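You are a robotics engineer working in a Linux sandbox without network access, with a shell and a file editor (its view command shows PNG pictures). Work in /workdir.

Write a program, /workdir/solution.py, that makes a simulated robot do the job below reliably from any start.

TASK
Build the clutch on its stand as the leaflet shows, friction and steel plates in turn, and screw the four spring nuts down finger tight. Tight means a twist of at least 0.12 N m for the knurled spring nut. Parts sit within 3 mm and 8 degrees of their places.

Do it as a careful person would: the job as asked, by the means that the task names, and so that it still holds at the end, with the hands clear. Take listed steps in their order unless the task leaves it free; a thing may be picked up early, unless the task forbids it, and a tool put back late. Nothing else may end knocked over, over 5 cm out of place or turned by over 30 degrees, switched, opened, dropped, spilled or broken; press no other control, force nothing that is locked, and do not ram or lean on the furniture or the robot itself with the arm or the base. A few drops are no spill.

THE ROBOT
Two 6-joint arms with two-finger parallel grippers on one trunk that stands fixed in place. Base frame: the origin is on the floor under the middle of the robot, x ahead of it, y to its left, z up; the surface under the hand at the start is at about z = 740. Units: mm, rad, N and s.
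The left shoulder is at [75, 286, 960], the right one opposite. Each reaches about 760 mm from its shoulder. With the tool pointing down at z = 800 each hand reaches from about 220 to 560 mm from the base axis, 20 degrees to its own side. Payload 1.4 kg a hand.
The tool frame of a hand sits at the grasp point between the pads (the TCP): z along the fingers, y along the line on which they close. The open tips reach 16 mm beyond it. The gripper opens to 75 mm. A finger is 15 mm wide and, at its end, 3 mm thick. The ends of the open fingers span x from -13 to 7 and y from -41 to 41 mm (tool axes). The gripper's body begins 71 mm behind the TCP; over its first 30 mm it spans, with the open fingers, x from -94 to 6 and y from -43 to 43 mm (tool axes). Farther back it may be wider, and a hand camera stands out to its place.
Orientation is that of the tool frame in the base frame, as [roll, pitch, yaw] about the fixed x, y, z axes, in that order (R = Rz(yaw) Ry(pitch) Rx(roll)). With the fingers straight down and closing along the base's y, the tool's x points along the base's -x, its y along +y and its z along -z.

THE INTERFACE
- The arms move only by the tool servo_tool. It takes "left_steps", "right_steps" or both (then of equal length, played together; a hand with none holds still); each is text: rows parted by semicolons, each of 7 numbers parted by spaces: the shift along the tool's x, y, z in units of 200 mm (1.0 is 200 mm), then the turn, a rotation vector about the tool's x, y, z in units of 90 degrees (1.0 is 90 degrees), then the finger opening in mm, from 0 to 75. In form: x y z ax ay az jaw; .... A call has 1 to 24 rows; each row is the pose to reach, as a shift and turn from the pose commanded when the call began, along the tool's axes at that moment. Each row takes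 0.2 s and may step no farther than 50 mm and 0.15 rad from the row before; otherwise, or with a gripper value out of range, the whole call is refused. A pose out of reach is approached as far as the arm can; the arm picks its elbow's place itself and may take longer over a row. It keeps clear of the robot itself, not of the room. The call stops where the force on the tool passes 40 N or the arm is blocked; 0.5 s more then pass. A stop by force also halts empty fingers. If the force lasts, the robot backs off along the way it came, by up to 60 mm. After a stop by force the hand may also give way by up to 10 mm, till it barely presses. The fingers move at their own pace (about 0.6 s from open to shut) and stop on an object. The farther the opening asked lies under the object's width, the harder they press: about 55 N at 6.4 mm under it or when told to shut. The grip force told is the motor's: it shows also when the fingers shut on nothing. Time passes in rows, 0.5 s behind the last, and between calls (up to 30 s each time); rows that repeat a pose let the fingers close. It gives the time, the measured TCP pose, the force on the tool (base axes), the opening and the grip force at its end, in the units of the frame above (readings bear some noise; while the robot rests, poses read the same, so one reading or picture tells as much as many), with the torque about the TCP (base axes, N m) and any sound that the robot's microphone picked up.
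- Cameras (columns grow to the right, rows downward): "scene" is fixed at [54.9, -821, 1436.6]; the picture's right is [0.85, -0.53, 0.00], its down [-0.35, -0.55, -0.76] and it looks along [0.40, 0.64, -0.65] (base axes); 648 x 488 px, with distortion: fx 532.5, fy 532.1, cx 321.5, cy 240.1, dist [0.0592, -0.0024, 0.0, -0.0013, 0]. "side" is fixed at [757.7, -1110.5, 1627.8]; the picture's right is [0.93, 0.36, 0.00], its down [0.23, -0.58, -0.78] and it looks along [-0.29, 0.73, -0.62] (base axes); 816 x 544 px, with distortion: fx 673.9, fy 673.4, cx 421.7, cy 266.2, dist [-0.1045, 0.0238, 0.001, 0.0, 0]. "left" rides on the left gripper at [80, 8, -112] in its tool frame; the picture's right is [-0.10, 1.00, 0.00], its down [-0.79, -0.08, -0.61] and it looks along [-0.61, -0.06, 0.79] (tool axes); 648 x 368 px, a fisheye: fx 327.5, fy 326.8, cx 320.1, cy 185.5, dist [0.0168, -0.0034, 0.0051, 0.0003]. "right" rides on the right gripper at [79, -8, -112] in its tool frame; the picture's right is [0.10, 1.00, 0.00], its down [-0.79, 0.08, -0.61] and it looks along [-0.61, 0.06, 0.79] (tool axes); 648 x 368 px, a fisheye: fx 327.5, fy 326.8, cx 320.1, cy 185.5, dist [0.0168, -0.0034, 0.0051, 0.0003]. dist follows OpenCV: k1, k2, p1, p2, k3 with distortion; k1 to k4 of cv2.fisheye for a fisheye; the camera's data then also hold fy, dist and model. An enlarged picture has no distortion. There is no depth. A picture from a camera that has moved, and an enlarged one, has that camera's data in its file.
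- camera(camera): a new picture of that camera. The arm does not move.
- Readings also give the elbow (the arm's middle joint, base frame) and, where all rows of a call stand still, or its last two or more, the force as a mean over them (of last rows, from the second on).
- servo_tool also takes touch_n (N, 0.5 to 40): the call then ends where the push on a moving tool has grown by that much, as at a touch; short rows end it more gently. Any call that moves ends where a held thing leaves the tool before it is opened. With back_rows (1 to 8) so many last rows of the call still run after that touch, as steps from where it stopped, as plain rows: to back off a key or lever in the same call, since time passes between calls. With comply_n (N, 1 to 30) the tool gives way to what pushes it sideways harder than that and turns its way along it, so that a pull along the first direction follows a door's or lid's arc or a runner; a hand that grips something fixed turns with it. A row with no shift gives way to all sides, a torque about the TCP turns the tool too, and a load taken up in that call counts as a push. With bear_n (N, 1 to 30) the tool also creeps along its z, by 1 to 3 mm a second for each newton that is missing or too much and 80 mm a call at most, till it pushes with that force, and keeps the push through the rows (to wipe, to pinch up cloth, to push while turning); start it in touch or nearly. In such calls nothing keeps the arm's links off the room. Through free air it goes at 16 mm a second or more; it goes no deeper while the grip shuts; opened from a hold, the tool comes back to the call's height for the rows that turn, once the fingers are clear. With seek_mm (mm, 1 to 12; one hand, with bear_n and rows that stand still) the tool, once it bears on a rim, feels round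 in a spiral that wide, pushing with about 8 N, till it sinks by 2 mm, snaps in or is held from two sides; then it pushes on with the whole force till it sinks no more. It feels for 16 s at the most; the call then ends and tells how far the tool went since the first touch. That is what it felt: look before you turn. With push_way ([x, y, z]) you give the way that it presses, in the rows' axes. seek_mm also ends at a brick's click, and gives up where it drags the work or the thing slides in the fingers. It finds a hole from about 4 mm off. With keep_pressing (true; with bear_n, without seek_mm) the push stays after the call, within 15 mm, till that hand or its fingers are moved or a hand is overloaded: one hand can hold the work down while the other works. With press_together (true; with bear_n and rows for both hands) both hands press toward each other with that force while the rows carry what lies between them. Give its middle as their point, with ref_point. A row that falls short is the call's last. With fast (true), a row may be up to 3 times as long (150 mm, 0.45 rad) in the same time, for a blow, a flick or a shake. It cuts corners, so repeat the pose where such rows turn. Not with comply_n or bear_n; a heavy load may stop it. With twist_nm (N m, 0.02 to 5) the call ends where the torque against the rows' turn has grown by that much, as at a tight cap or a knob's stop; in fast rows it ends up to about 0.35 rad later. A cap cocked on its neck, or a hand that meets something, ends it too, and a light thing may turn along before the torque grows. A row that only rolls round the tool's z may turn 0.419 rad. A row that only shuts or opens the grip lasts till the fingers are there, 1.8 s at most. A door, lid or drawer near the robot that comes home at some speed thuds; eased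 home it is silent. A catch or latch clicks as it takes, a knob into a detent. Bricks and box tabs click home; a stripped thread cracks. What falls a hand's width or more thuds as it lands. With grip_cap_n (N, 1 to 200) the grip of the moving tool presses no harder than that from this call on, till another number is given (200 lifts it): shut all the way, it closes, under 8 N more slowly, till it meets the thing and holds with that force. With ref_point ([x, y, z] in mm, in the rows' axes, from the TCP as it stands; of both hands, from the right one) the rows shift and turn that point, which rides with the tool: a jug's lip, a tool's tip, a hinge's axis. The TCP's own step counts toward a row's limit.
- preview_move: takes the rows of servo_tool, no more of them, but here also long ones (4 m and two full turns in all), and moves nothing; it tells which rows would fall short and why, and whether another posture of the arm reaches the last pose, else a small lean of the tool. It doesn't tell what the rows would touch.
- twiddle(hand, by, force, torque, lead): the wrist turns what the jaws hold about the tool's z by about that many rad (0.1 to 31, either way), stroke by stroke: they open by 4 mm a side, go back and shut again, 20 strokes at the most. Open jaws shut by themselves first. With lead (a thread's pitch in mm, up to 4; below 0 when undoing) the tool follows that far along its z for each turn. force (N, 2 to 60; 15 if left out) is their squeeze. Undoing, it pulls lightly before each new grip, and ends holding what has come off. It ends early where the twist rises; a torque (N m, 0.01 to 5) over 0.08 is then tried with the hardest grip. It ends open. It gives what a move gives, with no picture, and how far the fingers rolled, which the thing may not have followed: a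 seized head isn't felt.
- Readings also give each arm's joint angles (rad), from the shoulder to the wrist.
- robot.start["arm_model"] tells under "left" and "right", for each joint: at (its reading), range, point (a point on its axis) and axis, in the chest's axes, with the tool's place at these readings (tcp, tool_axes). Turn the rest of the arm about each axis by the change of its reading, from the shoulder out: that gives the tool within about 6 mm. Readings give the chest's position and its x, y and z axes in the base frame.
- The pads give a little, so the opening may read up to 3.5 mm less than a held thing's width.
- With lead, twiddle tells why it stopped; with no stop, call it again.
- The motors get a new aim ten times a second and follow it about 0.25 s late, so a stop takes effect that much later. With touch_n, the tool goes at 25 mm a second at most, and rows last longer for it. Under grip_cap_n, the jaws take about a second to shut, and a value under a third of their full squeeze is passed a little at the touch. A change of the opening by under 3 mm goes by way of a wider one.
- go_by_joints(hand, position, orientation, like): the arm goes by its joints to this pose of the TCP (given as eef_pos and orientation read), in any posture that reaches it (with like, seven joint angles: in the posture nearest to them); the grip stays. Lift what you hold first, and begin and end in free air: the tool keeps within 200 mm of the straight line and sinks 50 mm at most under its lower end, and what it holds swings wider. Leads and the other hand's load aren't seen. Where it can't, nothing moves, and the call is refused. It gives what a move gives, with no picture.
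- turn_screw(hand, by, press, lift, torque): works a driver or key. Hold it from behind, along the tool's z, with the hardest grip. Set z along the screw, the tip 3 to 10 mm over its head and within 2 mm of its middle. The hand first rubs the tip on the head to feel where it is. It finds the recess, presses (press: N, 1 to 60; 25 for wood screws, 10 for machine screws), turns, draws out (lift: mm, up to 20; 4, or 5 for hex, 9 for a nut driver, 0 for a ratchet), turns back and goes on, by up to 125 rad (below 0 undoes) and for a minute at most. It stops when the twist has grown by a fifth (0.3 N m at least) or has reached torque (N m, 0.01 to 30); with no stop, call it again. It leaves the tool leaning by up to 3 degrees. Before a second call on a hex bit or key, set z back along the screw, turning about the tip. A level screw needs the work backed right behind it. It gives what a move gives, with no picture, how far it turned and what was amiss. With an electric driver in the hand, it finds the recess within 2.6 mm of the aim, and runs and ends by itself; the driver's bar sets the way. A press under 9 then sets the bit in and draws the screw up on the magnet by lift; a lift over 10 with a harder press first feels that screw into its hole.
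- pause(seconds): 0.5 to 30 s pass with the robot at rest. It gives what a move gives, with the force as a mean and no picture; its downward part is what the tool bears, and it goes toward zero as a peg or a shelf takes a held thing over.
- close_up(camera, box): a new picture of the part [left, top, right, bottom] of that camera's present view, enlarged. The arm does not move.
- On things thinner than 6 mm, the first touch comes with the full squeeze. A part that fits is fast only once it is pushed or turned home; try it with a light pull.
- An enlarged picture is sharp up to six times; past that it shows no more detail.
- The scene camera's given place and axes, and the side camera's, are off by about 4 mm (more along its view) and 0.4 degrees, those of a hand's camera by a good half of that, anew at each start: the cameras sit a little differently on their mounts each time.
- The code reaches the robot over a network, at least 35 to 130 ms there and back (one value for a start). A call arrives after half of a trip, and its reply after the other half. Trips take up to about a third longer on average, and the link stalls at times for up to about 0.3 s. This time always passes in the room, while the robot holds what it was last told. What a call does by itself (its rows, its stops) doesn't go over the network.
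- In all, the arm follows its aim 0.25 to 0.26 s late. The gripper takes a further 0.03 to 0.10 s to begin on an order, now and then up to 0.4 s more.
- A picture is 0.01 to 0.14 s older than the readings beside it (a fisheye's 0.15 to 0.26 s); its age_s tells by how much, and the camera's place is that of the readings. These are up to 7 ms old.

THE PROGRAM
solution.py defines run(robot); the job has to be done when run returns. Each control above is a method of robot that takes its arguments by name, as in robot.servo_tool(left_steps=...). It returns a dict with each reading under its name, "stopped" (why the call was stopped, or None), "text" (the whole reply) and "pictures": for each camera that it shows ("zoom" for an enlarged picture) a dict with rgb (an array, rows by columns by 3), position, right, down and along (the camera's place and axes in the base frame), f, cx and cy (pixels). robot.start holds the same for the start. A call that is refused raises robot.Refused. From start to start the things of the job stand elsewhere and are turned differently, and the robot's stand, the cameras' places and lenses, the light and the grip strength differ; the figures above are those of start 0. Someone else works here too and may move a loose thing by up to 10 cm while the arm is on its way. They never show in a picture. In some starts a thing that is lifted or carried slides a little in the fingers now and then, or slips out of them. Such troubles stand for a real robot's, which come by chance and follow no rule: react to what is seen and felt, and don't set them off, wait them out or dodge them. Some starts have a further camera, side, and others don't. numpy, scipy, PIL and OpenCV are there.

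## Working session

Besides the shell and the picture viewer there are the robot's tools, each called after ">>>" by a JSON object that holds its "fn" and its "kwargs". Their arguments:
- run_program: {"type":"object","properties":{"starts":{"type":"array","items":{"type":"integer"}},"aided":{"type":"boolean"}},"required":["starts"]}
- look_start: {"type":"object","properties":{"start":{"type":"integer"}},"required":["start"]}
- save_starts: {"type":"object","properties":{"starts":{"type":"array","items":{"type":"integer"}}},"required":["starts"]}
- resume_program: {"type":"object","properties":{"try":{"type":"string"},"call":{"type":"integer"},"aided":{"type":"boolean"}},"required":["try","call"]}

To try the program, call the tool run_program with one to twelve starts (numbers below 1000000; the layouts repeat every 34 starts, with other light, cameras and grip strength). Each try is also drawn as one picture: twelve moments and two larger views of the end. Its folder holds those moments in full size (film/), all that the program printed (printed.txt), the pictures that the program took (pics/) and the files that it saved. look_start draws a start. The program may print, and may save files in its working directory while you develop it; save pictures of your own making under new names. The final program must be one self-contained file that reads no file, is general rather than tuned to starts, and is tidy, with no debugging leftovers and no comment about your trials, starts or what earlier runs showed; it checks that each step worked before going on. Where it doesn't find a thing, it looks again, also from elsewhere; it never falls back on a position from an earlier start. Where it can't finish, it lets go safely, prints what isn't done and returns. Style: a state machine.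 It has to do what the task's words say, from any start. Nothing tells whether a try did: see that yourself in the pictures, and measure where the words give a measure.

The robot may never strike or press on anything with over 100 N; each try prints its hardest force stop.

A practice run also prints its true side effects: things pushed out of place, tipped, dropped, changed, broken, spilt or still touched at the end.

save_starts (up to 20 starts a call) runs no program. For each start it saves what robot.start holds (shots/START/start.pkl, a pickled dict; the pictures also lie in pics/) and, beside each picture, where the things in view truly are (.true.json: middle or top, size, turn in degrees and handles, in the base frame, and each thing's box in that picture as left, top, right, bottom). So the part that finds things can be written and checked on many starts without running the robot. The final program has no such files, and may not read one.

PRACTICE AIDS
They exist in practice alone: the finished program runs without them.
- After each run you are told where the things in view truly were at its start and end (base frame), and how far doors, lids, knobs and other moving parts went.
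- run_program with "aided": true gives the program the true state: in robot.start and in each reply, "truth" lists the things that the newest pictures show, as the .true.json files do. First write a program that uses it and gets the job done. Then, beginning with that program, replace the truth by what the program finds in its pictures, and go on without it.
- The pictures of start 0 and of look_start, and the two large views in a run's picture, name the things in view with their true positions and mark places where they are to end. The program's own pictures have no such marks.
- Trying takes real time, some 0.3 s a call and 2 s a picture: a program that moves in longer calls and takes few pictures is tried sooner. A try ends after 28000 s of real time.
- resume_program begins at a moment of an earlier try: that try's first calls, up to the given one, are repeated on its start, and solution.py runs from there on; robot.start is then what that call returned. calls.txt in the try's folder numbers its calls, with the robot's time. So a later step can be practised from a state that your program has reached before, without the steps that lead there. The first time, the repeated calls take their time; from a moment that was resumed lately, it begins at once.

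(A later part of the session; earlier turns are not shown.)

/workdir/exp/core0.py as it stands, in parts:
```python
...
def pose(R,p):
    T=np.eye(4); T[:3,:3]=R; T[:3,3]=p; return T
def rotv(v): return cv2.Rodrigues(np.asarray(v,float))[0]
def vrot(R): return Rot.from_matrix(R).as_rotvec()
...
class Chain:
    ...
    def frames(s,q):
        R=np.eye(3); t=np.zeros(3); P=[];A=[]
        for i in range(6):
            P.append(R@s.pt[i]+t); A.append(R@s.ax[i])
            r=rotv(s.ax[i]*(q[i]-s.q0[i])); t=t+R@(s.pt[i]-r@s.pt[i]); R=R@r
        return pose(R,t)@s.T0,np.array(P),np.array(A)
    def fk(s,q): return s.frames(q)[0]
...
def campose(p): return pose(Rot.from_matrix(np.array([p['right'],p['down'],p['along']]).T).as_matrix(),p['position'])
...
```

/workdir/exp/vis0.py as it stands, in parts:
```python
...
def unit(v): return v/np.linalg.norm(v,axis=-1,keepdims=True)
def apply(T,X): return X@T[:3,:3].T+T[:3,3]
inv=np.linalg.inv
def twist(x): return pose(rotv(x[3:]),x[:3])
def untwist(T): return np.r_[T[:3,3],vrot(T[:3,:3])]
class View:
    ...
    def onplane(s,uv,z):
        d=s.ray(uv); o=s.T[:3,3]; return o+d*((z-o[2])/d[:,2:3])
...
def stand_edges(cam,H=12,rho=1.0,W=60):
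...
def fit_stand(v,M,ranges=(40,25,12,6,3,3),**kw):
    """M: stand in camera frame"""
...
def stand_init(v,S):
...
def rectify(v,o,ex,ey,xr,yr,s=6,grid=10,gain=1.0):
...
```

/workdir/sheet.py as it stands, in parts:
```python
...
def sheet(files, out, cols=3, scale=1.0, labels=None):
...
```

View /workdir/v/a.png

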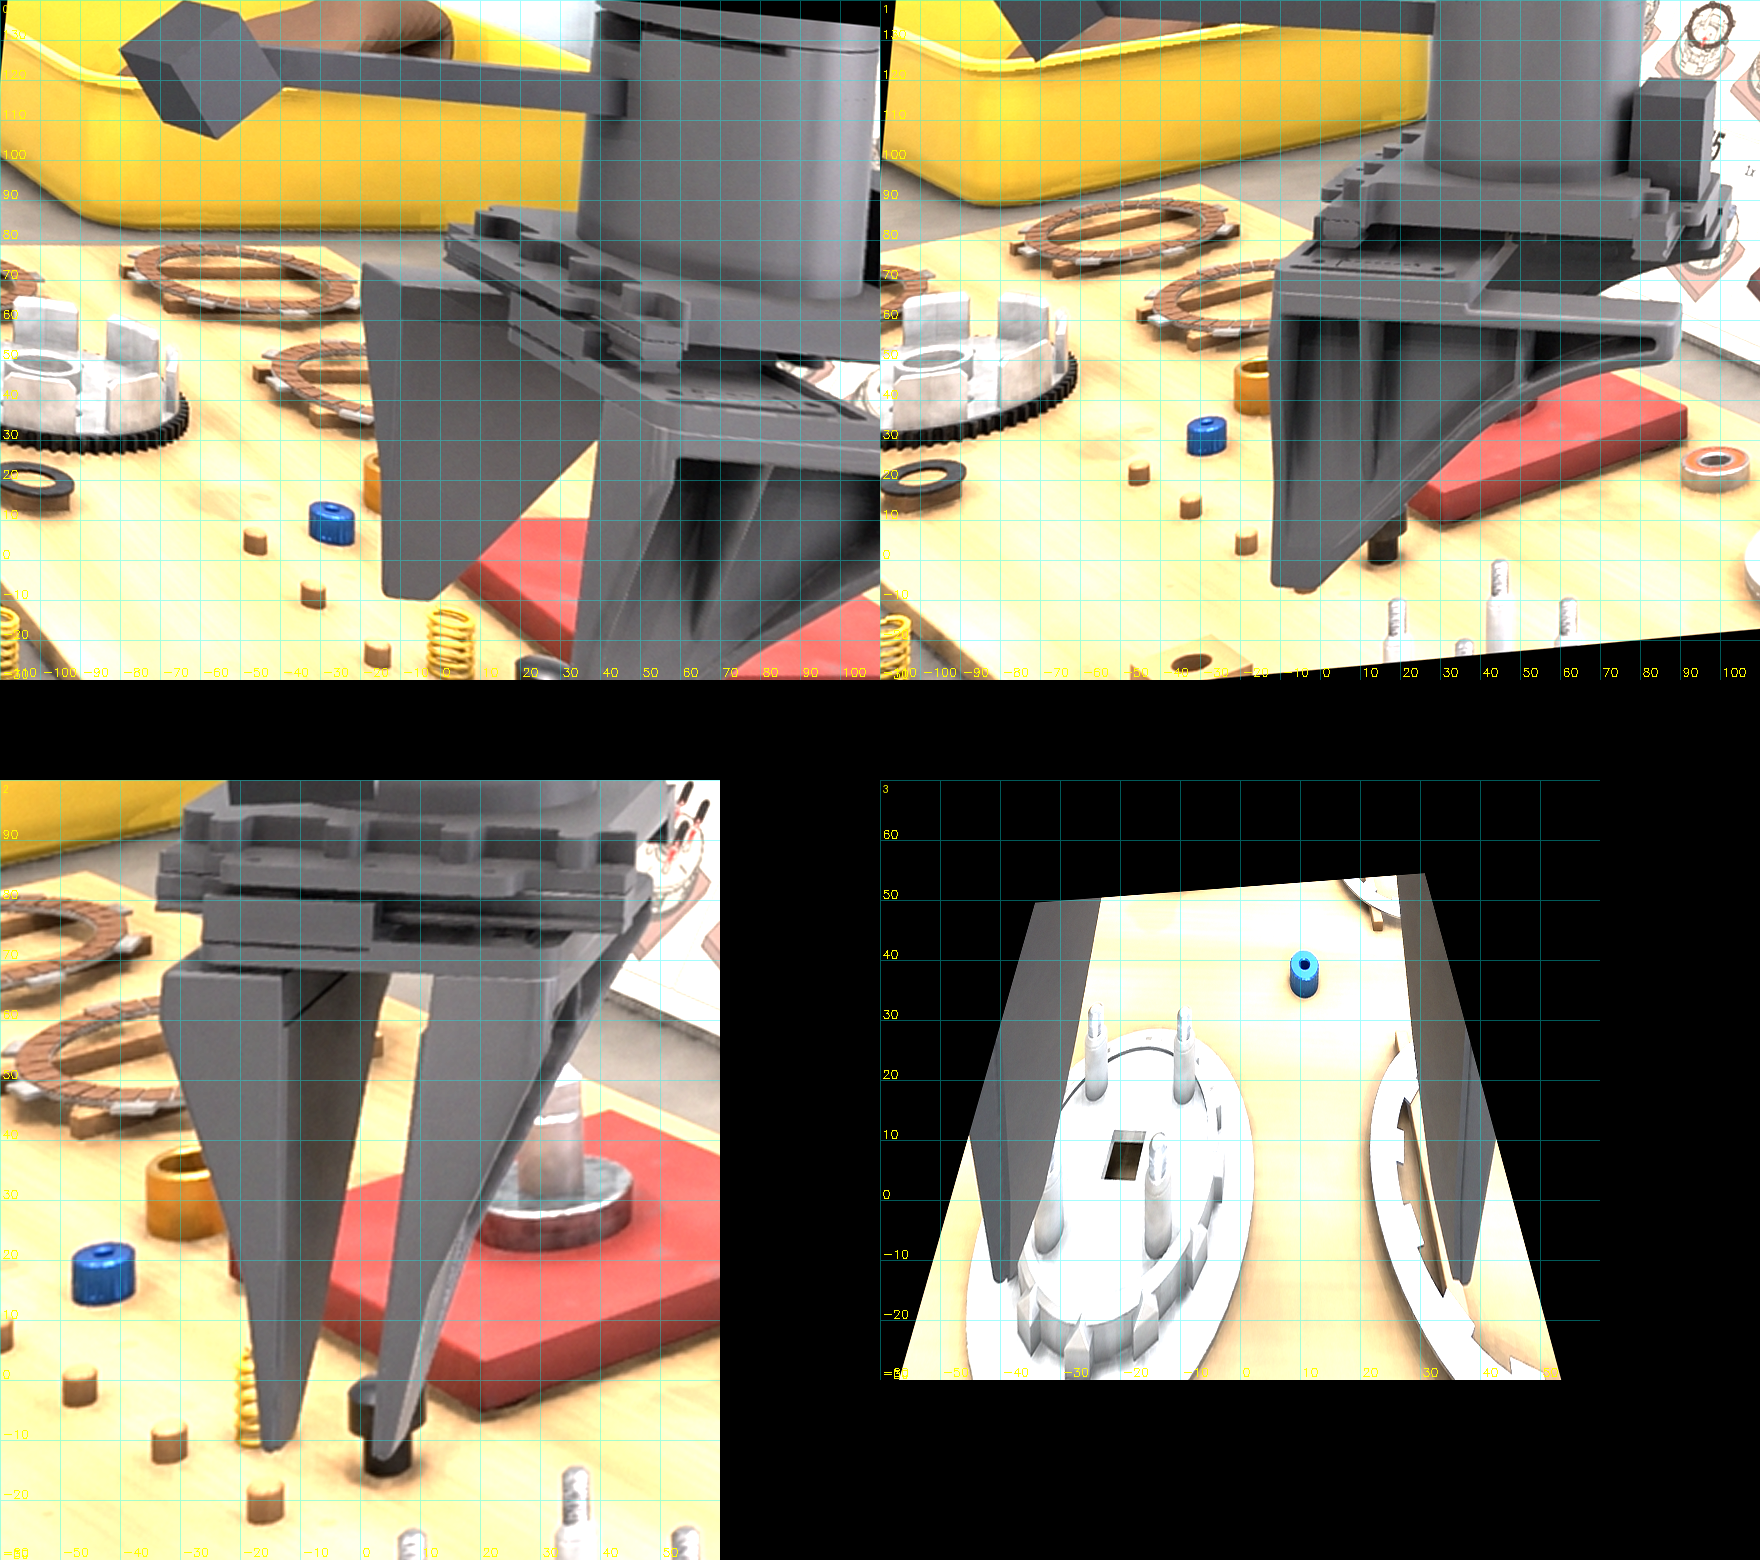

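```bash
cd /workdir; cat > exp/a5.py <<'EOF'
from vis0 import *
sys.path.insert(0,'/workdir'); from sheet import sheet
def load(run):
    C=pickle.load(open(f'runs/{run}/cal.pkl','rb')); out={}
    for cam in ('scene','side'):
        d=[d for d in C['D'] if d['name']=='stand' and d['cam']==cam][0]
        v=View(d['zoom']); S=pose(np.eye(3),C['S'])
        M,H,g,rms,E=fit_stand(v,stand_init(v,S)); T=S@inv(M)
        print(run,cam,g,rms,untwist(v.T@M),v.T[:3,3])
        # keep given orientation, shift the place
        T=v.T.copy(); T[:3,3]+=C['S']-(v.T@M)[:3,3]
        for d in C['D']:
            if d['cam']==cam and d['name']!='hand': out.setdefault((cam,d['name']),[]).append((View(d['zoom'],T),d['t']))
    return out,C['S']
if __name__=='__main__':
    A,S=load('008_start19'); o=[]
    for n,z in (('clutch basket',779),('clutch hub',772),('friction plate',760),('steel plate',759),('pressure plate',757)):
        v,t=A['scene',n][0]; o.append(rectify(v,[t['centre'][0],t['centre'][1],z],[1,0,0],[0,1,0],(-64,64),(-64,64),5))
    v,t=A['scene','stand'][0]; o.append(rectify(v,S+[0,0,40],[1,0,0],[0,1,0],(-32,32),(-32,32),10,5))
    sheet(o,'v/a.png',3)
EOF
python3 exp/a5.py
```

```text
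008_start19 scene 1.0 0.0777338410507542 [ 492.87 -111.05  769.77    0.     -0.     -0.  ] [ 476.4 -101.8 1859.7]
008_start19 side 0.0125 0.0011179061278558996 [459.45 -71.45 768.34   0.01  -0.06   0.07] [ -70.9 -798.9 1401.5]
```

View /workdir/v/a.png

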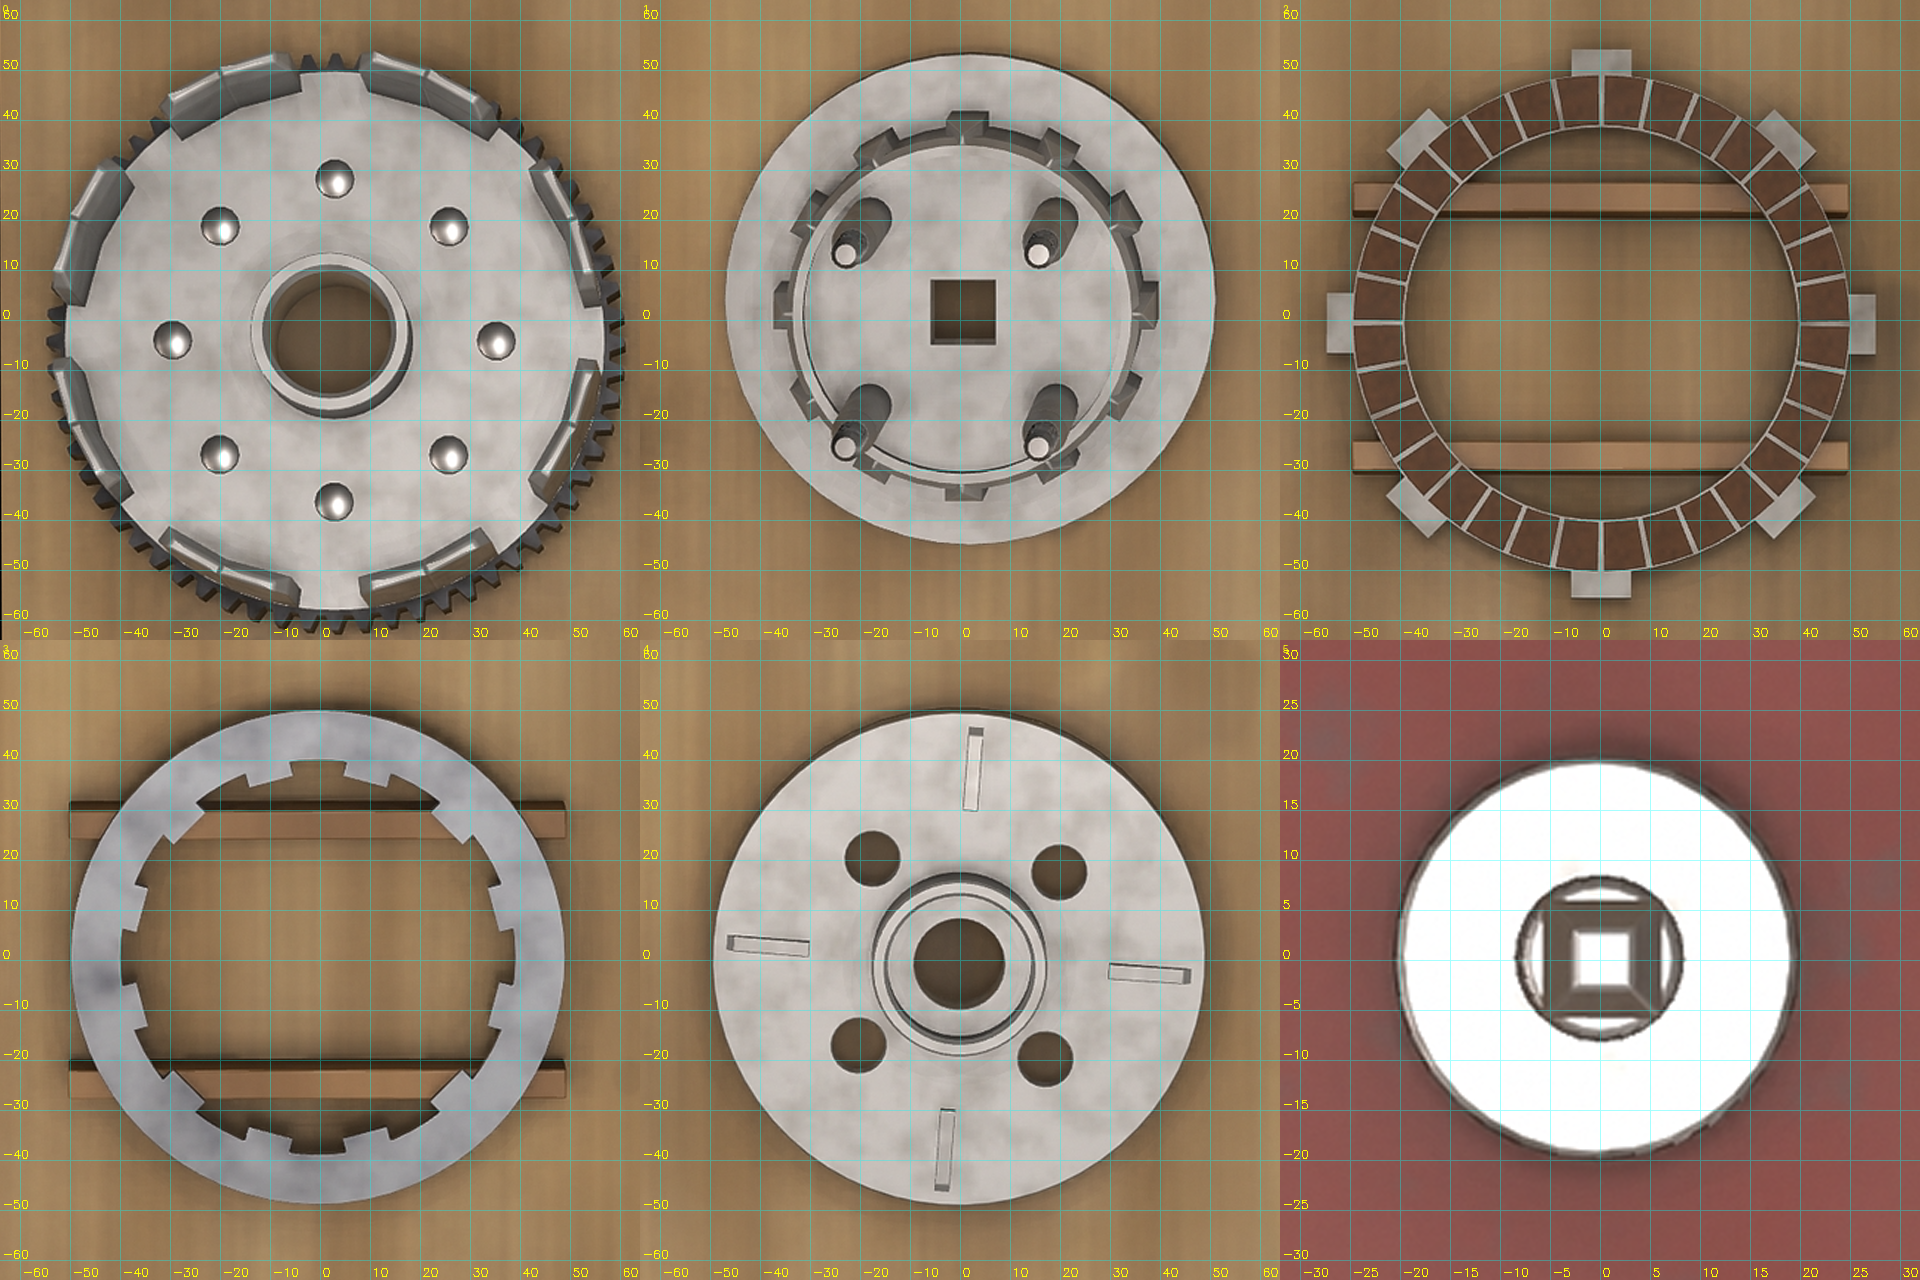

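```bash
cd /workdir; cat > exp/a6.py <<'EOF'
from vis0 import *
sys.path.insert(0,'/workdir'); from sheet import sheet
C=pickle.load(open(f'runs/008_start1/cal.pkl','rb')); S=pose(np.eye(3),C['S'])
d=[d for d in C['D'] if d['name']=='stand' and d['cam']=='scene'][0]; v=View(d['zoom'])
M,H,g,rms,E=fit_stand(v,stand_init(v,S),ranges=(40,40,25,12,6,3,3)); print(g,rms,untwist(v.T@M))
T=v.T.copy(); T[:3,3]+=C['S']-(v.T@M)[:3,3]
A={d['name']:(View(d['zoom'],T),d['t']) for d in C['D'] if d['cam']=='scene' and d['name']!='hand'}
def side(n,xr,yr,s,grid=5):
    v,t=A[n]; c=np.array(t['centre'] if t else C['S'],float); c[2]=750
    h=c-v.T[:3,3]; print(n,np.degrees(np.arctan2(-h[2],np.hypot(*h[:2]))),np.degrees(np.arctan2(h[1],h[0]))); h[2]=0; h=unit(h)
    return rectify(v,c,[h[1],-h[0],0],[0,0,1],xr,yr,s,grid,1.3)
o=[side('clutch basket',(-64,64),(-25,55),7),side('clutch hub',(-64,64),(-20,70),7),side('pressure plate',(-64,64),(-20,40),7),side('stand',(-40,40),(5,65),11)]
sheet(o,'v/a.png',2)
o=[side(n,(-20,20),(-8,28),13,2) for n in ('bronze bush','thrust washer','release bearing','lifter pin')]
v=A['nut'][0]; c=v.onplane([324,244],756)[0]; A['nut']=(v,dict(centre=c)); o.append(side('nut',(-20,20),(-8,28),13,2))
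o.append(side('clutch spring',(-20,20),(-18,18),13,2))
sheet(o,'v/b.png',3)
EOF
python3 exp/a6.py
```

```text
0.9125 0.16411144896042432 [591.27 -64.   771.05   0.01   0.     0.01]
clutch basket 18.96934102550485 68.96876070465031
clutch hub 27.67460269725187 56.80034795746554
pressure plate 24.251496044653244 47.12685657093644
stand 21.191582068647584 56.68852477152743
bronze bush 19.97557348457334 61.87890518430896
thrust washer 20.90709921529133 69.2027475663124
release bearing 22.23598513835054 51.16922194752654
lifter pin 23.37144422964967 59.129757531627355
nut 28.082840482224064 48.76330703437093
clutch spring 23.75480737358502 69.96550073410819
```

View /workdir/v/a.png

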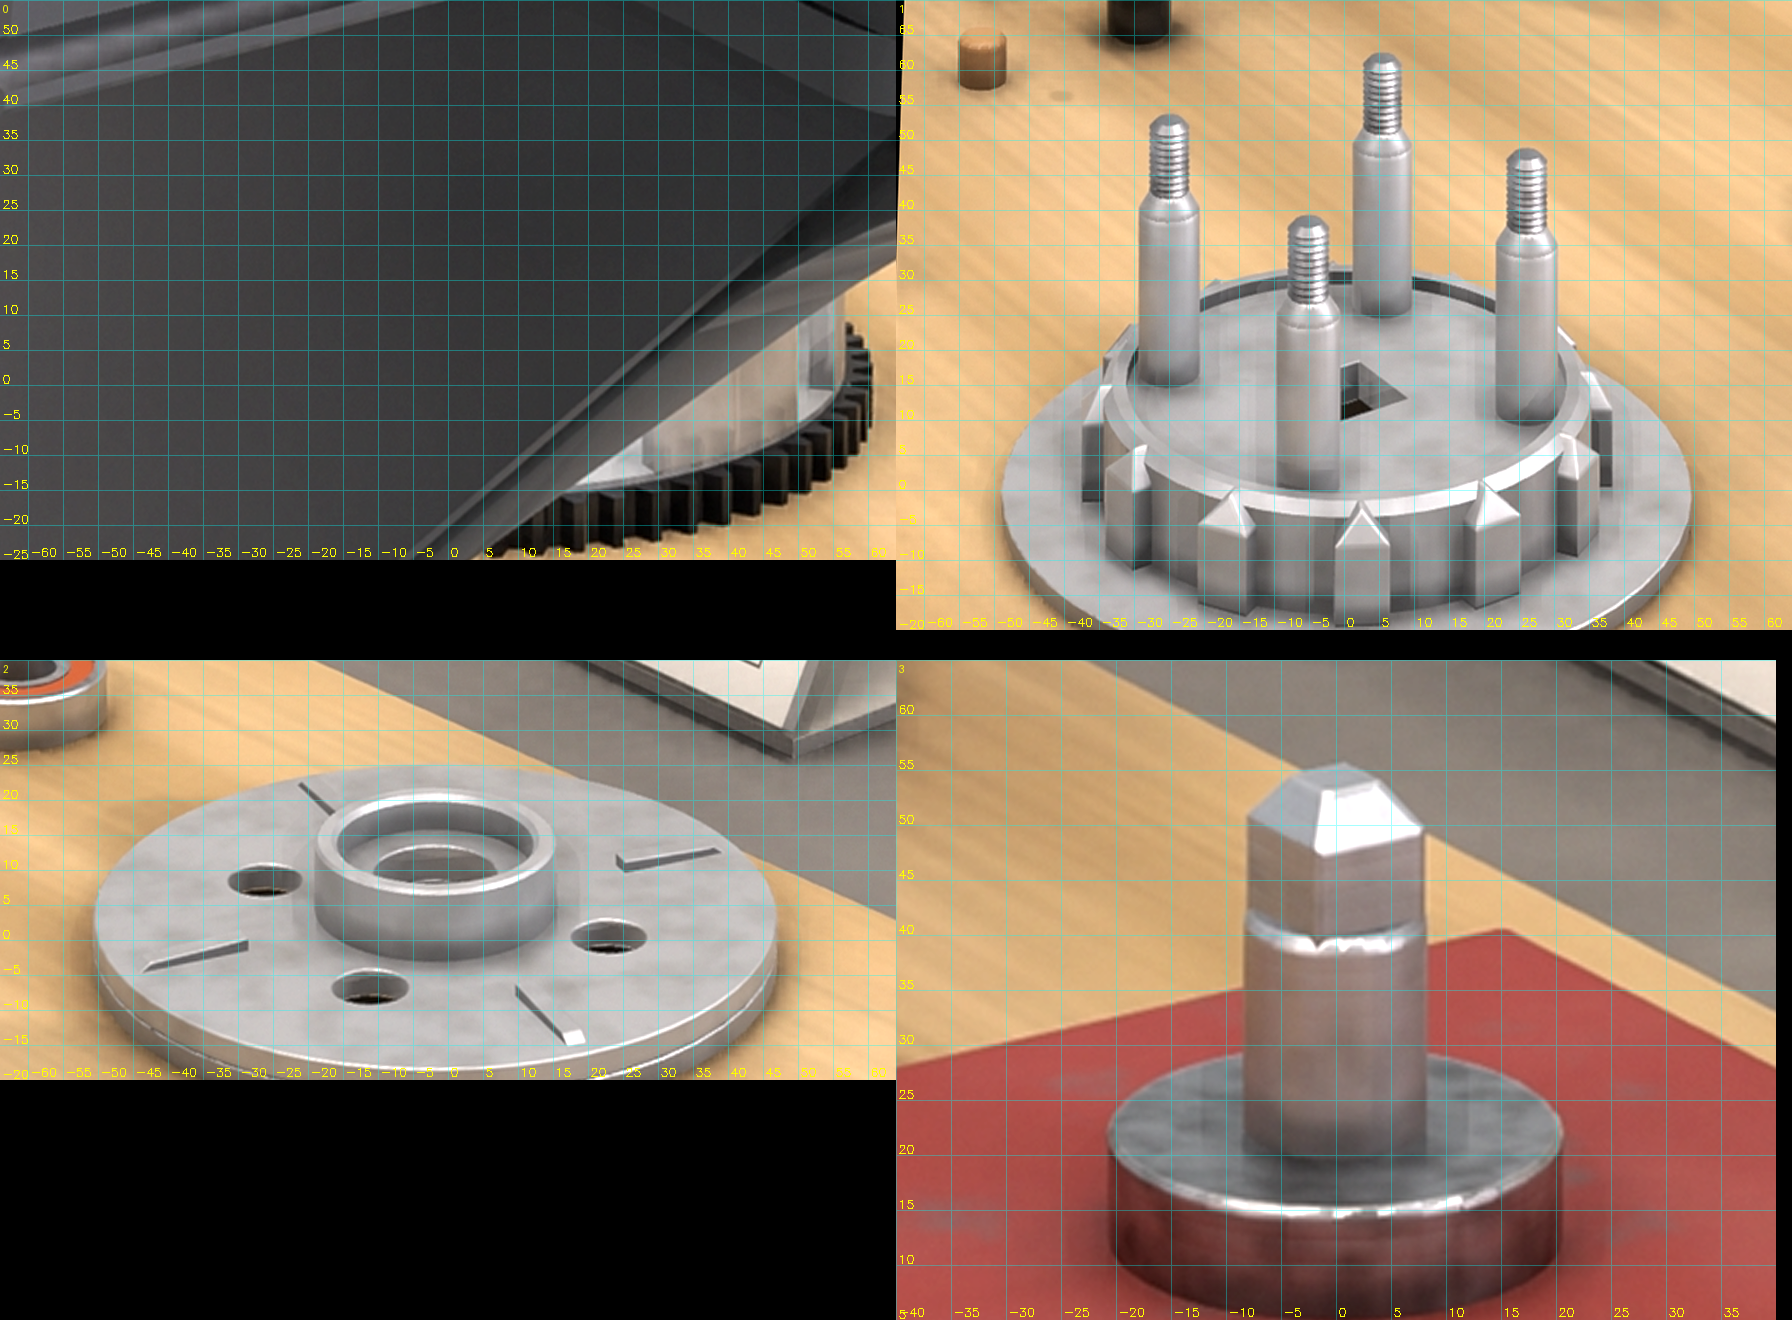

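View /workdir/v/b.png

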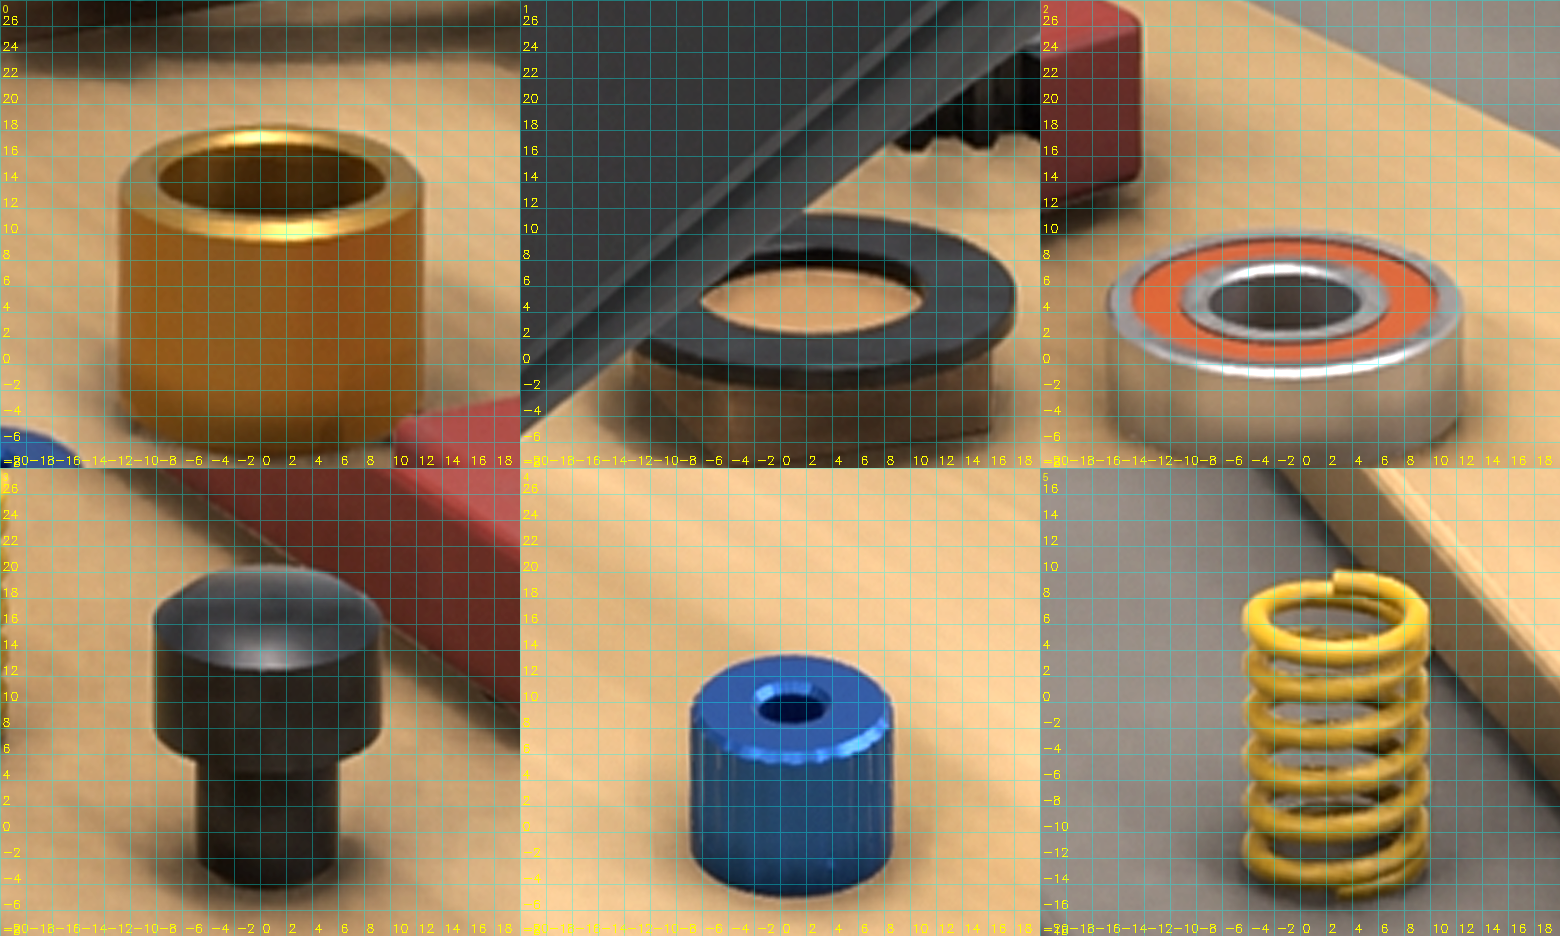

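```bash
cd /workdir; cat > exp/a7.py <<'EOF'
from vis0 import *
def masses(F,P): return [(1,0.5*(P[1]+P[2]),1.4),(2,0.5*(P[2]+P[3]),1.0),(3,0.5*(P[3]+P[5]),0.45),(4,P[5],0.37),(5,P[5]+F[:3,2]*40,0.6)]
def feats(ch,d,mv,TC,names):
    q=d['q']; F,P,A=ch.frames(q); C=F@TC; cols=[]; sig=[]
    def rot(a,p,k,s): cols.append(np.r_[np.cross(a,F[:3,3]-p),a]*k*np.pi/180); sig.append(s)
    def tr(a,s): cols.append(np.r_[a,0,0,0]); sig.append(s)
    Mo=[sum(np.cross(c-P[j],[0,0,-9.81e-3*m]) for l,c,m in masses(F,P) if l>=j) for j in range(6)]
    for j in range(6): rot(A[j],P[j],1,3)
    for k in range(3): tr(C[:3,k],3); rot(C[:3,k],C[:3,3],1,.3)
    for k in range(3): tr(np.eye(3)[k],1)
    if 'comp' in names:
        for j in range(1,5): rot(A[j],P[j],Mo[j]@A[j],.5)
    if 'mv' in names:
        for j in range(6): rot(A[j],P[j],mv[j],.2)
    if 'gain' in names:
        for j in range(6): rot(A[j],P[j],q[j],1)
    for k in (1,2,3,4):
        if f'h{k}' in names:
            for j in range(6): rot(A[j],P[j],np.sin(k*q[j]),1); rot(A[j],P[j],np.cos(k*q[j]),1)
    if 'geo' in names:
        for j in range(6):
            q2=np.array(q); R=np.eye(3)
            for i in range(j): R=R@rotv(ch.ax[i]*(q[i]-ch.q0[i]))
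            for k in range(3): rot(R[:,k],P[j],1,.7); tr(R[:,k],1.5)
    if 'bend' in names:
        for j in range(6):
            m=Mo[j]-A[j]*(Mo[j]@A[j]); n=np.linalg.norm(m)+1e-9; rot(m/n,P[j],n,.5)
    if 'base' in names:
        for k in range(2): rot(np.eye(3)[k],P[0],1,1)
    return np.array(cols).T,np.array(sig)
for run in ['005_start0','005_start19']:
  C=pickle.load(open(f'exp/{run}.pkl','rb'))
  for side in ['right','left']:
    ch=Chain(C['model'][side]); D=[d for d in C['D'] if d['side']==side]
    Q=np.array([d['q'] for d in D]); MV=np.sign(np.diff(np.vstack([ch.q0,Q]),axis=0)); keep=[i for i,d in enumerate(D) if d['g']>0.6]
    TC=twist(np.mean([untwist(inv(d['T'])@campose(d['z'])) for d in D],0))
    E=[]
    for d in D:
        Tt=C['S']@inv(d['M'])@inv(TC); F=ch.fk(d['q']); E.append(np.r_[Tt[:3,3]-F[:3,3],vrot(Tt[:3,:3]@F[:3,:3].T)])
    E=np.array(E)[keep]; W=np.r_[1,1,1,[1/np.radians(.15)]*3]
    print(run,side)
    for names in (['comp','mv'],['comp','mv','base'],['comp','mv','geo'],['comp','mv','bend'],['comp','mv','gain'],['comp','mv','h1'],['comp','mv','h2'],['comp','mv','h3'],['comp','mv','h4'],['comp','mv','h1','h2'],['comp','mv','h1','h2','geo','bend']):
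        Fs=[feats(ch,D[i],MV[i],TC,names) for i in keep]; J=np.array([f[0] for f in Fs]); sig=Fs[0][1]; R=[]
        for i in range(len(keep)):
            m=np.arange(len(keep))!=i; A=(J[m]*W[:,None]).reshape(-1,len(sig)); b=(E[m]*W).ravel()
            x=np.linalg.solve(A.T@A+np.diag(1/sig**2),A.T@b); R.append(E[i]-J[i]@x)
        print('  ',names[2:],np.sqrt(np.mean(np.square(R),0))*[1,1,1,57.3,57.3,57.3])
EOF
python3 exp/a7.py
```

```text
005_start0 right
   [] [3.33 5.51 4.57 0.68 0.77 0.53]
   ['base'] [3.38 5.5  4.8  0.68 0.73 0.52]
   ['geo'] [3.84 5.24 5.06 0.61 0.7  0.45]
   ['bend'] [3.48 5.58 4.58 0.67 0.77 0.52]
   ['gain'] [3.44 5.45 4.64 0.68 0.78 0.55]
   ['h1'] [3.42 5.52 4.44 0.7  0.84 0.51]
   ['h2'] [3.35 5.56 4.44 0.7  0.86 0.51]
   ['h3'] [3.29 5.64 4.54 0.69 0.85 0.53]
   ['h4'] [3.3  5.6  4.6  0.71 0.85 0.49]
   ['h1', 'h2'] [3.43 5.6  4.52 0.71 0.87 0.51]
   ['h1', 'h2', 'geo', 'bend'] [3.91 5.54 5.04 0.66 0.8  0.42]
005_start0 left
   [] [3.91 7.29 5.31 0.74 0.78 0.61]
   ['base'] [3.84 7.26 5.45 0.76 0.78 0.61]
   ['geo'] [4.19 7.49 5.54 0.75 0.75 0.54]
   ['bend'] [4.19 7.3  5.33 0.73 0.79 0.6 ]
   ['gain'] [4.24 7.34 5.17 0.73 0.76 0.59]
   ['h1'] [4.22 7.32 5.14 0.76 0.77 0.56]
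   ['h2'] [4.1  7.26 4.85 0.78 0.89 0.53]
   ['h3'] [3.82 7.32 4.97 0.79 0.93 0.55]
   ['h4'] [3.95 7.45 5.04 0.81 0.88 0.6 ]
   ['h1', 'h2'] [4.   7.07 4.91 0.78 0.88 0.55]
   ['h1', 'h2', 'geo', 'bend'] [4.12 7.36 5.28 0.79 0.87 0.52]
005_start19 right
   [] [3.22 5.1  4.66 0.66 0.74 0.47]
   ['base'] [3.32 5.07 4.7  0.68 0.68 0.48]
   ['geo'] [3.61 5.13 5.04 0.59 0.61 0.42]
   ['bend'] [3.14 5.3  4.61 0.67 0.73 0.46]
   ['gain'] [3.23 5.15 4.71 0.68 0.75 0.48]
   ['h1'] [3.3  5.3  4.75 0.68 0.76 0.43]
   ['h2'] [3.25 5.33 4.95 0.68 0.76 0.43]
   ['h3'] [3.21 5.38 4.99 0.67 0.72 0.46]
   ['h4'] [3.24 5.3  5.11 0.69 0.73 0.41]
   ['h1', 'h2'] [3.33 5.4  4.89 0.69 0.75 0.43]
   ['h1', 'h2', 'geo', 'bend'] [3.71 5.34 5.16 0.64 0.65 0.4 ]
005_start19 left
   [] [4.65 5.8  5.2  0.75 0.93 0.62]
   ['base'] [4.46 5.82 5.3  0.75 0.94 0.58]
   ['geo'] [4.95 6.17 5.52 0.75 0.92 0.53]
   ['bend'] [4.95 5.91 5.18 0.75 0.93 0.6 ]
   ['gain'] [4.85 5.84 5.45 0.78 0.99 0.56]
   ['h1'] [4.45 5.64 5.32 0.82 0.98 0.53]
   ['h2'] [4.47 5.66 4.78 0.84 1.04 0.51]
   ['h3'] [4.44 5.88 5.04 0.84 1.13 0.56]
   ['h4'] [4.7  6.   5.09 0.86 1.1  0.57]
   ['h1', 'h2'] [4.46 5.61 5.07 0.82 1.12 0.61]
   ['h1', 'h2', 'geo', 'bend'] [4.78 5.97 5.4  0.81 1.11 0.63]
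```

```bash
cd /workdir; cat > exp/a8.py <<'EOF'
exec(open('exp/a7.py').read().split('for run in')[0])
def refit(d,**kw):
    P0,tgt,n,good=d['E']; z=d['z']; M=d['M']; px=lambda X:z['f']*X[:,:2]/X[:,2:]+[z['cx'],z['cy']]
    for it in range(4):
        P,_=stand_edges(inv(M)[:3,3],**kw); X=apply(M,P); r=((px(X)-tgt)*n).sum(1)
        J=np.array([((px(apply(M@twist(e*h),P))-px(X))*n).sum(1)/h for e,h in zip(np.eye(6),[1e-2]*3+[1e-4]*3)]).T
        M=M@twist(-np.linalg.lstsq(J[good],r[good],rcond=None)[0])
    return M,np.sqrt(np.mean(r[good]**2))
RR={}
for run in ['005_start0','005_start19']:
  C=pickle.load(open(f'exp/{run}.pkl','rb'))
  for side in ['right','left']:
    ch=Chain(C['model'][side]); D=[d for d in C['D'] if d['side']==side]
    Q=np.array([d['q'] for d in D]); MV=np.sign(np.diff(np.vstack([ch.q0,Q]),axis=0)); keep=[i for i,d in enumerate(D) if d['g']>0.6]
    TC=twist(np.mean([untwist(inv(d['T'])@campose(d['z'])) for d in D],0))
    Fs=[feats(ch,D[i],MV[i],TC,['comp','mv']) for i in keep]; J=np.array([f[0] for f in Fs]); sig=Fs[0][1]
    print(run,side)
    for kw in (dict(),dict(H=11),dict(H=13),dict(H=14),dict(rho=0),dict(rho=2),dict(W=59),dict(W=61)):
        E=[];rm=[]
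        for d in D:
            M,r=refit(d,**kw); rm.append(r)
            Tt=C['S']@inv(M)@inv(TC); F=ch.fk(d['q']); E.append(np.r_[Tt[:3,3]-F[:3,3],vrot(Tt[:3,:3]@F[:3,:3].T)])
        E=np.array(E)[keep]; W=np.r_[1,1,1,[1/np.radians(.15)]*3]
        A=(J*W[:,None]).reshape(-1,len(sig)); b=(E*W).ravel(); x=np.linalg.solve(A.T@A+np.diag(1/sig**2),A.T@b); R=E-J@x
        print('  ',kw,np.sqrt(np.mean(np.square(R),0))*[1,1,1,57.3,57.3,57.3],np.mean(rm).round(3))
        if not kw: RR[run,side]=R*[1,1,1,57.3,57.3,57.3]
for a,b in zip(RR['005_start0','right'][:12],RR['005_start19','right']): print(a,b)
EOF
python3 exp/a8.py
```

```text
005_start0 right
   {} [2.83 4.99 4.09 0.62 0.65 0.49] 0.231
   {'H': 11} [3.31 5.44 4.31 0.72 0.72 0.55] 0.265
   {'H': 13} [2.47 4.62 4.07 0.53 0.6  0.43] 0.204
   {'H': 14} [2.3  4.35 4.24 0.47 0.59 0.38] 0.189
   {'rho': 0} [2.53 4.78 4.15 0.55 0.61 0.45] 0.208
   {'rho': 2} [3.25 5.29 4.18 0.7  0.71 0.53] 0.258
   {'W': 59} [3.11 4.72 4.13 0.6  0.65 0.48] 0.225
   {'W': 61} [2.82 5.49 4.1  0.63 0.64 0.5 ] 0.237
005_start0 left
   {} [3.62 6.54 4.68 0.63 0.67 0.57] 0.244
   {'H': 11} [3.94 6.79 4.7  0.65 0.69 0.61] 0.281
   {'H': 13} [3.51 6.35 4.77 0.62 0.66 0.53] 0.216
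   {'H': 14} [3.61 6.23 4.97 0.62 0.66 0.5 ] 0.205
   {'rho': 0} [3.53 6.46 4.84 0.63 0.67 0.54] 0.223
   {'rho': 2} [3.91 6.68 4.61 0.63 0.68 0.59] 0.27
   {'W': 59} [3.84 6.51 4.54 0.63 0.68 0.57] 0.238
   {'W': 61} [3.76 6.71 4.87 0.62 0.67 0.57] 0.25
005_start19 right
   {} [2.8  4.61 4.13 0.6  0.63 0.44] 0.209
   {'H': 11} [3.38 5.14 4.41 0.71 0.71 0.5 ] 0.251
   {'H': 13} [2.34 4.18 4.03 0.5  0.57 0.37] 0.174
   {'H': 14} [2.1  3.88 4.12 0.44 0.54 0.32] 0.159
   {'rho': 0} [2.42 4.34 4.13 0.53 0.58 0.39] 0.182
   {'rho': 2} [3.31 4.99 4.27 0.68 0.7  0.48] 0.241
   {'W': 59} [3.16 4.31 4.17 0.58 0.63 0.42] 0.202
   {'W': 61} [2.73 5.14 4.13 0.62 0.63 0.45] 0.216
005_start19 left
   {} [4.2  5.29 4.59 0.64 0.79 0.57] 0.224
   {'H': 11} [4.46 5.67 4.72 0.65 0.83 0.62] 0.264
   {'H': 13} [4.13 4.96 4.57 0.63 0.77 0.52] 0.192
   {'H': 14} [4.27 4.72 4.66 0.64 0.75 0.49] 0.178
   {'rho': 0} [4.2  5.1  4.65 0.64 0.78 0.54] 0.202
   {'rho': 2} [4.37 5.53 4.61 0.64 0.81 0.59] 0.251
   {'W': 59} [4.22 5.25 4.48 0.65 0.8  0.56] 0.217
   {'W': 61} [4.49 5.46 4.77 0.63 0.79 0.58] 0.231
[-0.2  -0.64 -5.54  0.19 -0.45  0.04] [-1.3  -0.23 -5.29 -0.02 -0.36  0.  ]
[ 5.49 -1.66 -0.34  0.29  0.25  0.67] [ 3.31  1.43 -2.65  0.17 -0.26  0.36]
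[  2.71 -12.1    3.08   1.     0.24   1.09] [  2.17 -11.31   3.56   0.91   0.29   1.  ]
[ 3.07 -3.16  4.32  0.09  0.99  0.16] [ 2.66 -2.68  4.25  0.44  1.08  0.16]
[ 1.92 -6.06  8.27  0.34  1.05  0.47] [ 1.74 -6.14  8.29  0.37  1.18  0.58]
[ 0.    4.04 -3.36 -0.56 -0.34 -0.11] [ 0.27  4.47 -2.82 -0.5  -0.31 -0.17]
[ 3.23  0.03 -4.94  0.38 -0.22  0.09] [ 2.4   0.65 -3.28  0.46 -0.23  0.05]
[ 0.97 -1.26 -5.26  0.04 -0.98  0.06] [-0.19 -1.02 -6.47  0.08 -0.83  0.05]
[ 1.13  9.44  4.06 -0.9   0.43 -0.61] [-0.22 11.24  2.4  -1.16  0.52 -0.6 ]
[-2.47 13.08  3.2  -1.23  0.94 -1.12] [ 0.38 -0.69 -4.53 -0.3  -0.7  -0.18]
[ 1.99  0.39 -2.42 -0.1  -0.58 -0.14] [ 2.63  0.7  -2.65 -0.2  -0.45 -0.24]
[ 3.48  3.49 -4.67  0.53 -0.45 -0.2 ] [ 5.03  3.57 -4.42  0.5  -0.38 -0.25]
```

```bash
cd /workdir; cat > exp/a9.py <<'EOF'
exec(open('exp/a8.py').read().split('RR={}')[0])
from scipy.optimize import least_squares
for run,side in [('005_start0','right'),('005_start19','right'),('005_start19','left')]:
    C=pickle.load(open(f'exp/{run}.pkl','rb'))
    ch=Chain(C['model'][side]); D=[d for d in C['D'] if d['side']==side]
    Q=np.array([d['q'] for d in D]); MV=np.sign(np.diff(np.vstack([ch.q0,Q]),axis=0)); keep=[i for i,d in enumerate(D) if d['g']>0.7]
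    TC=twist(np.mean([untwist(inv(d['T'])@campose(d['z'])) for d in D],0))
    for names in (['comp','mv'],['comp','mv','geo','base','bend']):
      Fs=[feats(ch,D[i],MV[i],TC,names) for i in keep]; J=np.array([f[0] for f in Fs]); sig=Fs[0][1]*2
      def res(y,raw=False):
        E=[]
        for i in keep:
            d=dict(D[i]); d['z']=dict(d['z']); d['z']['f']*=1+y[2]/100
            M,r=refit(d,H=y[0],rho=y[1])
            Tt=C['S']@twist([0,0,y[3],0,0,0])@inv(M)@inv(TC); F=ch.fk(d['q']); E.append(np.r_[Tt[:3,3]-F[:3,3],vrot(Tt[:3,:3]@F[:3,:3].T)])
        E=np.array(E); W=np.r_[1,1,1,[1/np.radians(.15)]*3]
        A=(J*W[:,None]).reshape(-1,len(sig)); b=(E*W).ravel(); x=np.linalg.solve(A.T@A+np.diag(1/sig**2),A.T@b); R=E-J@x
        return (R*[1,1,1,57.3,57.3,57.3],x) if raw else np.r_[(R*W).ravel(),x/sig]
      r=least_squares(res,[14,1,0,2],diff_step=1e-3,x_scale=1,max_nfev=6); R,x=res(r.x,True)
      print(run,side,names,r.x,np.sqrt(np.mean(R**2,0)),x[:25])
    if run=='005_start0':
      for k,i in enumerate(keep[:16]): d=D[i]; print(np.degrees(d['q']).round(),d['M'][:3,3].round(),R[k])
EOF
python3 exp/a9.py
```

```text
005_start0 right ['comp', 'mv'] [18.67  5.93 -0.47  0.25] [2.34 3.72 4.04 0.43 0.61 0.33] [ 0.46  0.43 -0.15 -1.13  2.46 -1.85  1.46 -0.3   4.04  0.14 -6.23  0.04  1.51  3.86 -0.    0.05  0.26 -0.01 -0.93 -0.08 -0.09  0.01  0.07  0.1   0.04]
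005_start0 right ['comp', 'mv', 'geo', 'base', 'bend'] [17.55  4.64 -0.46 -2.02] [2.2  3.24 4.06 0.4  0.59 0.3 ] [ 1.37  0.28  0.02 -1.36  1.97 -1.88  1.32 -0.4   2.76  0.17 -5.09  0.07  0.37  1.3  -0.   -0.79  0.22  0.59  0.69 -0.1  -0.14 -0.06  0.05  0.02  0.03]
[ 4. 22. 82. 71. 85.  3.] [116. -60. 366.] [ 0.53 -0.29 -3.9  -0.02  0.02  0.04]
[ 44.   9. 129.  18. 119.  40.] [ 16. -53. 309.] [ 4.61  0.69 -5.89  0.07 -0.35 -0.24]
[ 11. -28. 138.  48. 103.  35.] [247. -77. 361.] [ 0.58 -5.63  1.81  0.13 -0.16  0.12]
[ 46.   4. 120.  54. 103. -46.] [-184.  -78.  318.] [ 2.16 -0.93  2.76  0.08  0.6   0.08]
[ 44.  -4. 130.  48.  98. -46.] [-216.  -74.  310.] [-0.14 -3.1   6.62  0.19  0.71  0.41]
[   6.   23.   92.   69.   76. -102.] [-141.  -50.  306.] [ 0.47  2.2  -3.01  0.23 -0.12  0.18]
[ -1. -39. 133.  59.  72. -48.] [ -55. -103.  495.] [ 2.11  2.33 -3.48 -0.74 -0.39 -0.23]
[ 61.  49.  54.  63. 123.  58.] [-196. -143.  306.] [ 0.09 -3.25  2.11  0.24 -0.42  0.09]
[ 46.  28.  73.  66. 107.  69.] [ -81. -101.  374.] [ 2.46  5.44  6.23 -0.67  0.87 -0.43]
[ 48.  31.  92.  59. 126. 100.] [ 43. -82. 307.] [-3.41 11.1   6.   -0.79  1.44 -0.89]
[ 48.  17. 108.  39. 108.  34.] [-90. -56. 332.] [ 0.64 -1.26 -5.16  0.28 -0.83  0.06]
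[-32. -13. 131.  44.  54. -58.] [102. -82. 480.] [ 1.52 -1.34 -0.1   0.16 -0.   -0.09]
[ 43.   9. 120.  45. 122.  95.] [118. -92. 285.] [-1.12  0.46 -2.84  0.19 -0.43  0.09]
[ 37.  -5. 126.  45.  81. -40.] [-214. -100.  289.] [-0.7  -3.65  7.42  0.08  0.86  0.36]
[ 33.  11. 111.  40.  94.  35.] [-33. -33. 338.] [ 0.94  1.31 -5.14  0.06 -0.4  -0.03]
[ 30.  11. 112.  54.  95. 108.] [146. -65. 277.] [-0.91  1.93 -0.98  0.08  0.22 -0.  ]
005_start19 right ['comp', 'mv'] [18.31  5.35 -0.38 -3.33] [2.12 3.33 4.   0.37 0.57 0.27] [ 0.39  0.18  1.18 -3.92  1.96  0.04 -1.13 -0.02  1.35 -0.07 -7.08 -0.02 -7.89  0.46 -0.    0.05  0.1   0.41 -0.85 -0.05 -0.03  0.06  0.15  0.16  0.02]
005_start19 right ['comp', 'mv', 'geo', 'base', 'bend'] [17.9   4.67 -0.31 -3.33] [1.81 2.92 3.99 0.35 0.53 0.24] [ 0.99  0.06  0.18 -4.04  1.07  0.06 -1.41 -0.05  0.74 -0.06 -6.75  0.   -2.82  0.01 -0.   -0.28  0.33  0.31  0.78 -0.07 -0.07  0.02  0.13  0.14  0.02]
005_start19 left ['comp', 'mv'] [21.18 10.59  0.26 18.64] [3.67 4.19 4.16 0.59 0.7  0.46] [  0.31  -1.22   3.58  -5.71  -0.13   0.09   0.24   1.12  16.59   0.23  -7.02   0.18 -15.09   3.32  -0.     0.09  -0.32  -0.11  -4.03  -0.23  -0.15  -0.1   -0.16  -0.33  -0.38]
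005_start19 left ['comp', 'mv', 'geo', 'base', 'bend'] [23.16 12.1   0.34 26.91] [3.61 3.97 3.7  0.46 0.63 0.31] [ 0.59  2.57 -1.84 -5.49 -0.83 -0.22  0.79  0.91 12.48 -0.01 -4.41 -0.02 -5.    0.67  0.    0.3   0.31 -0.16 -1.47 -0.18 -0.05 -0.03 -0.12 -0.31 -0.17]
```

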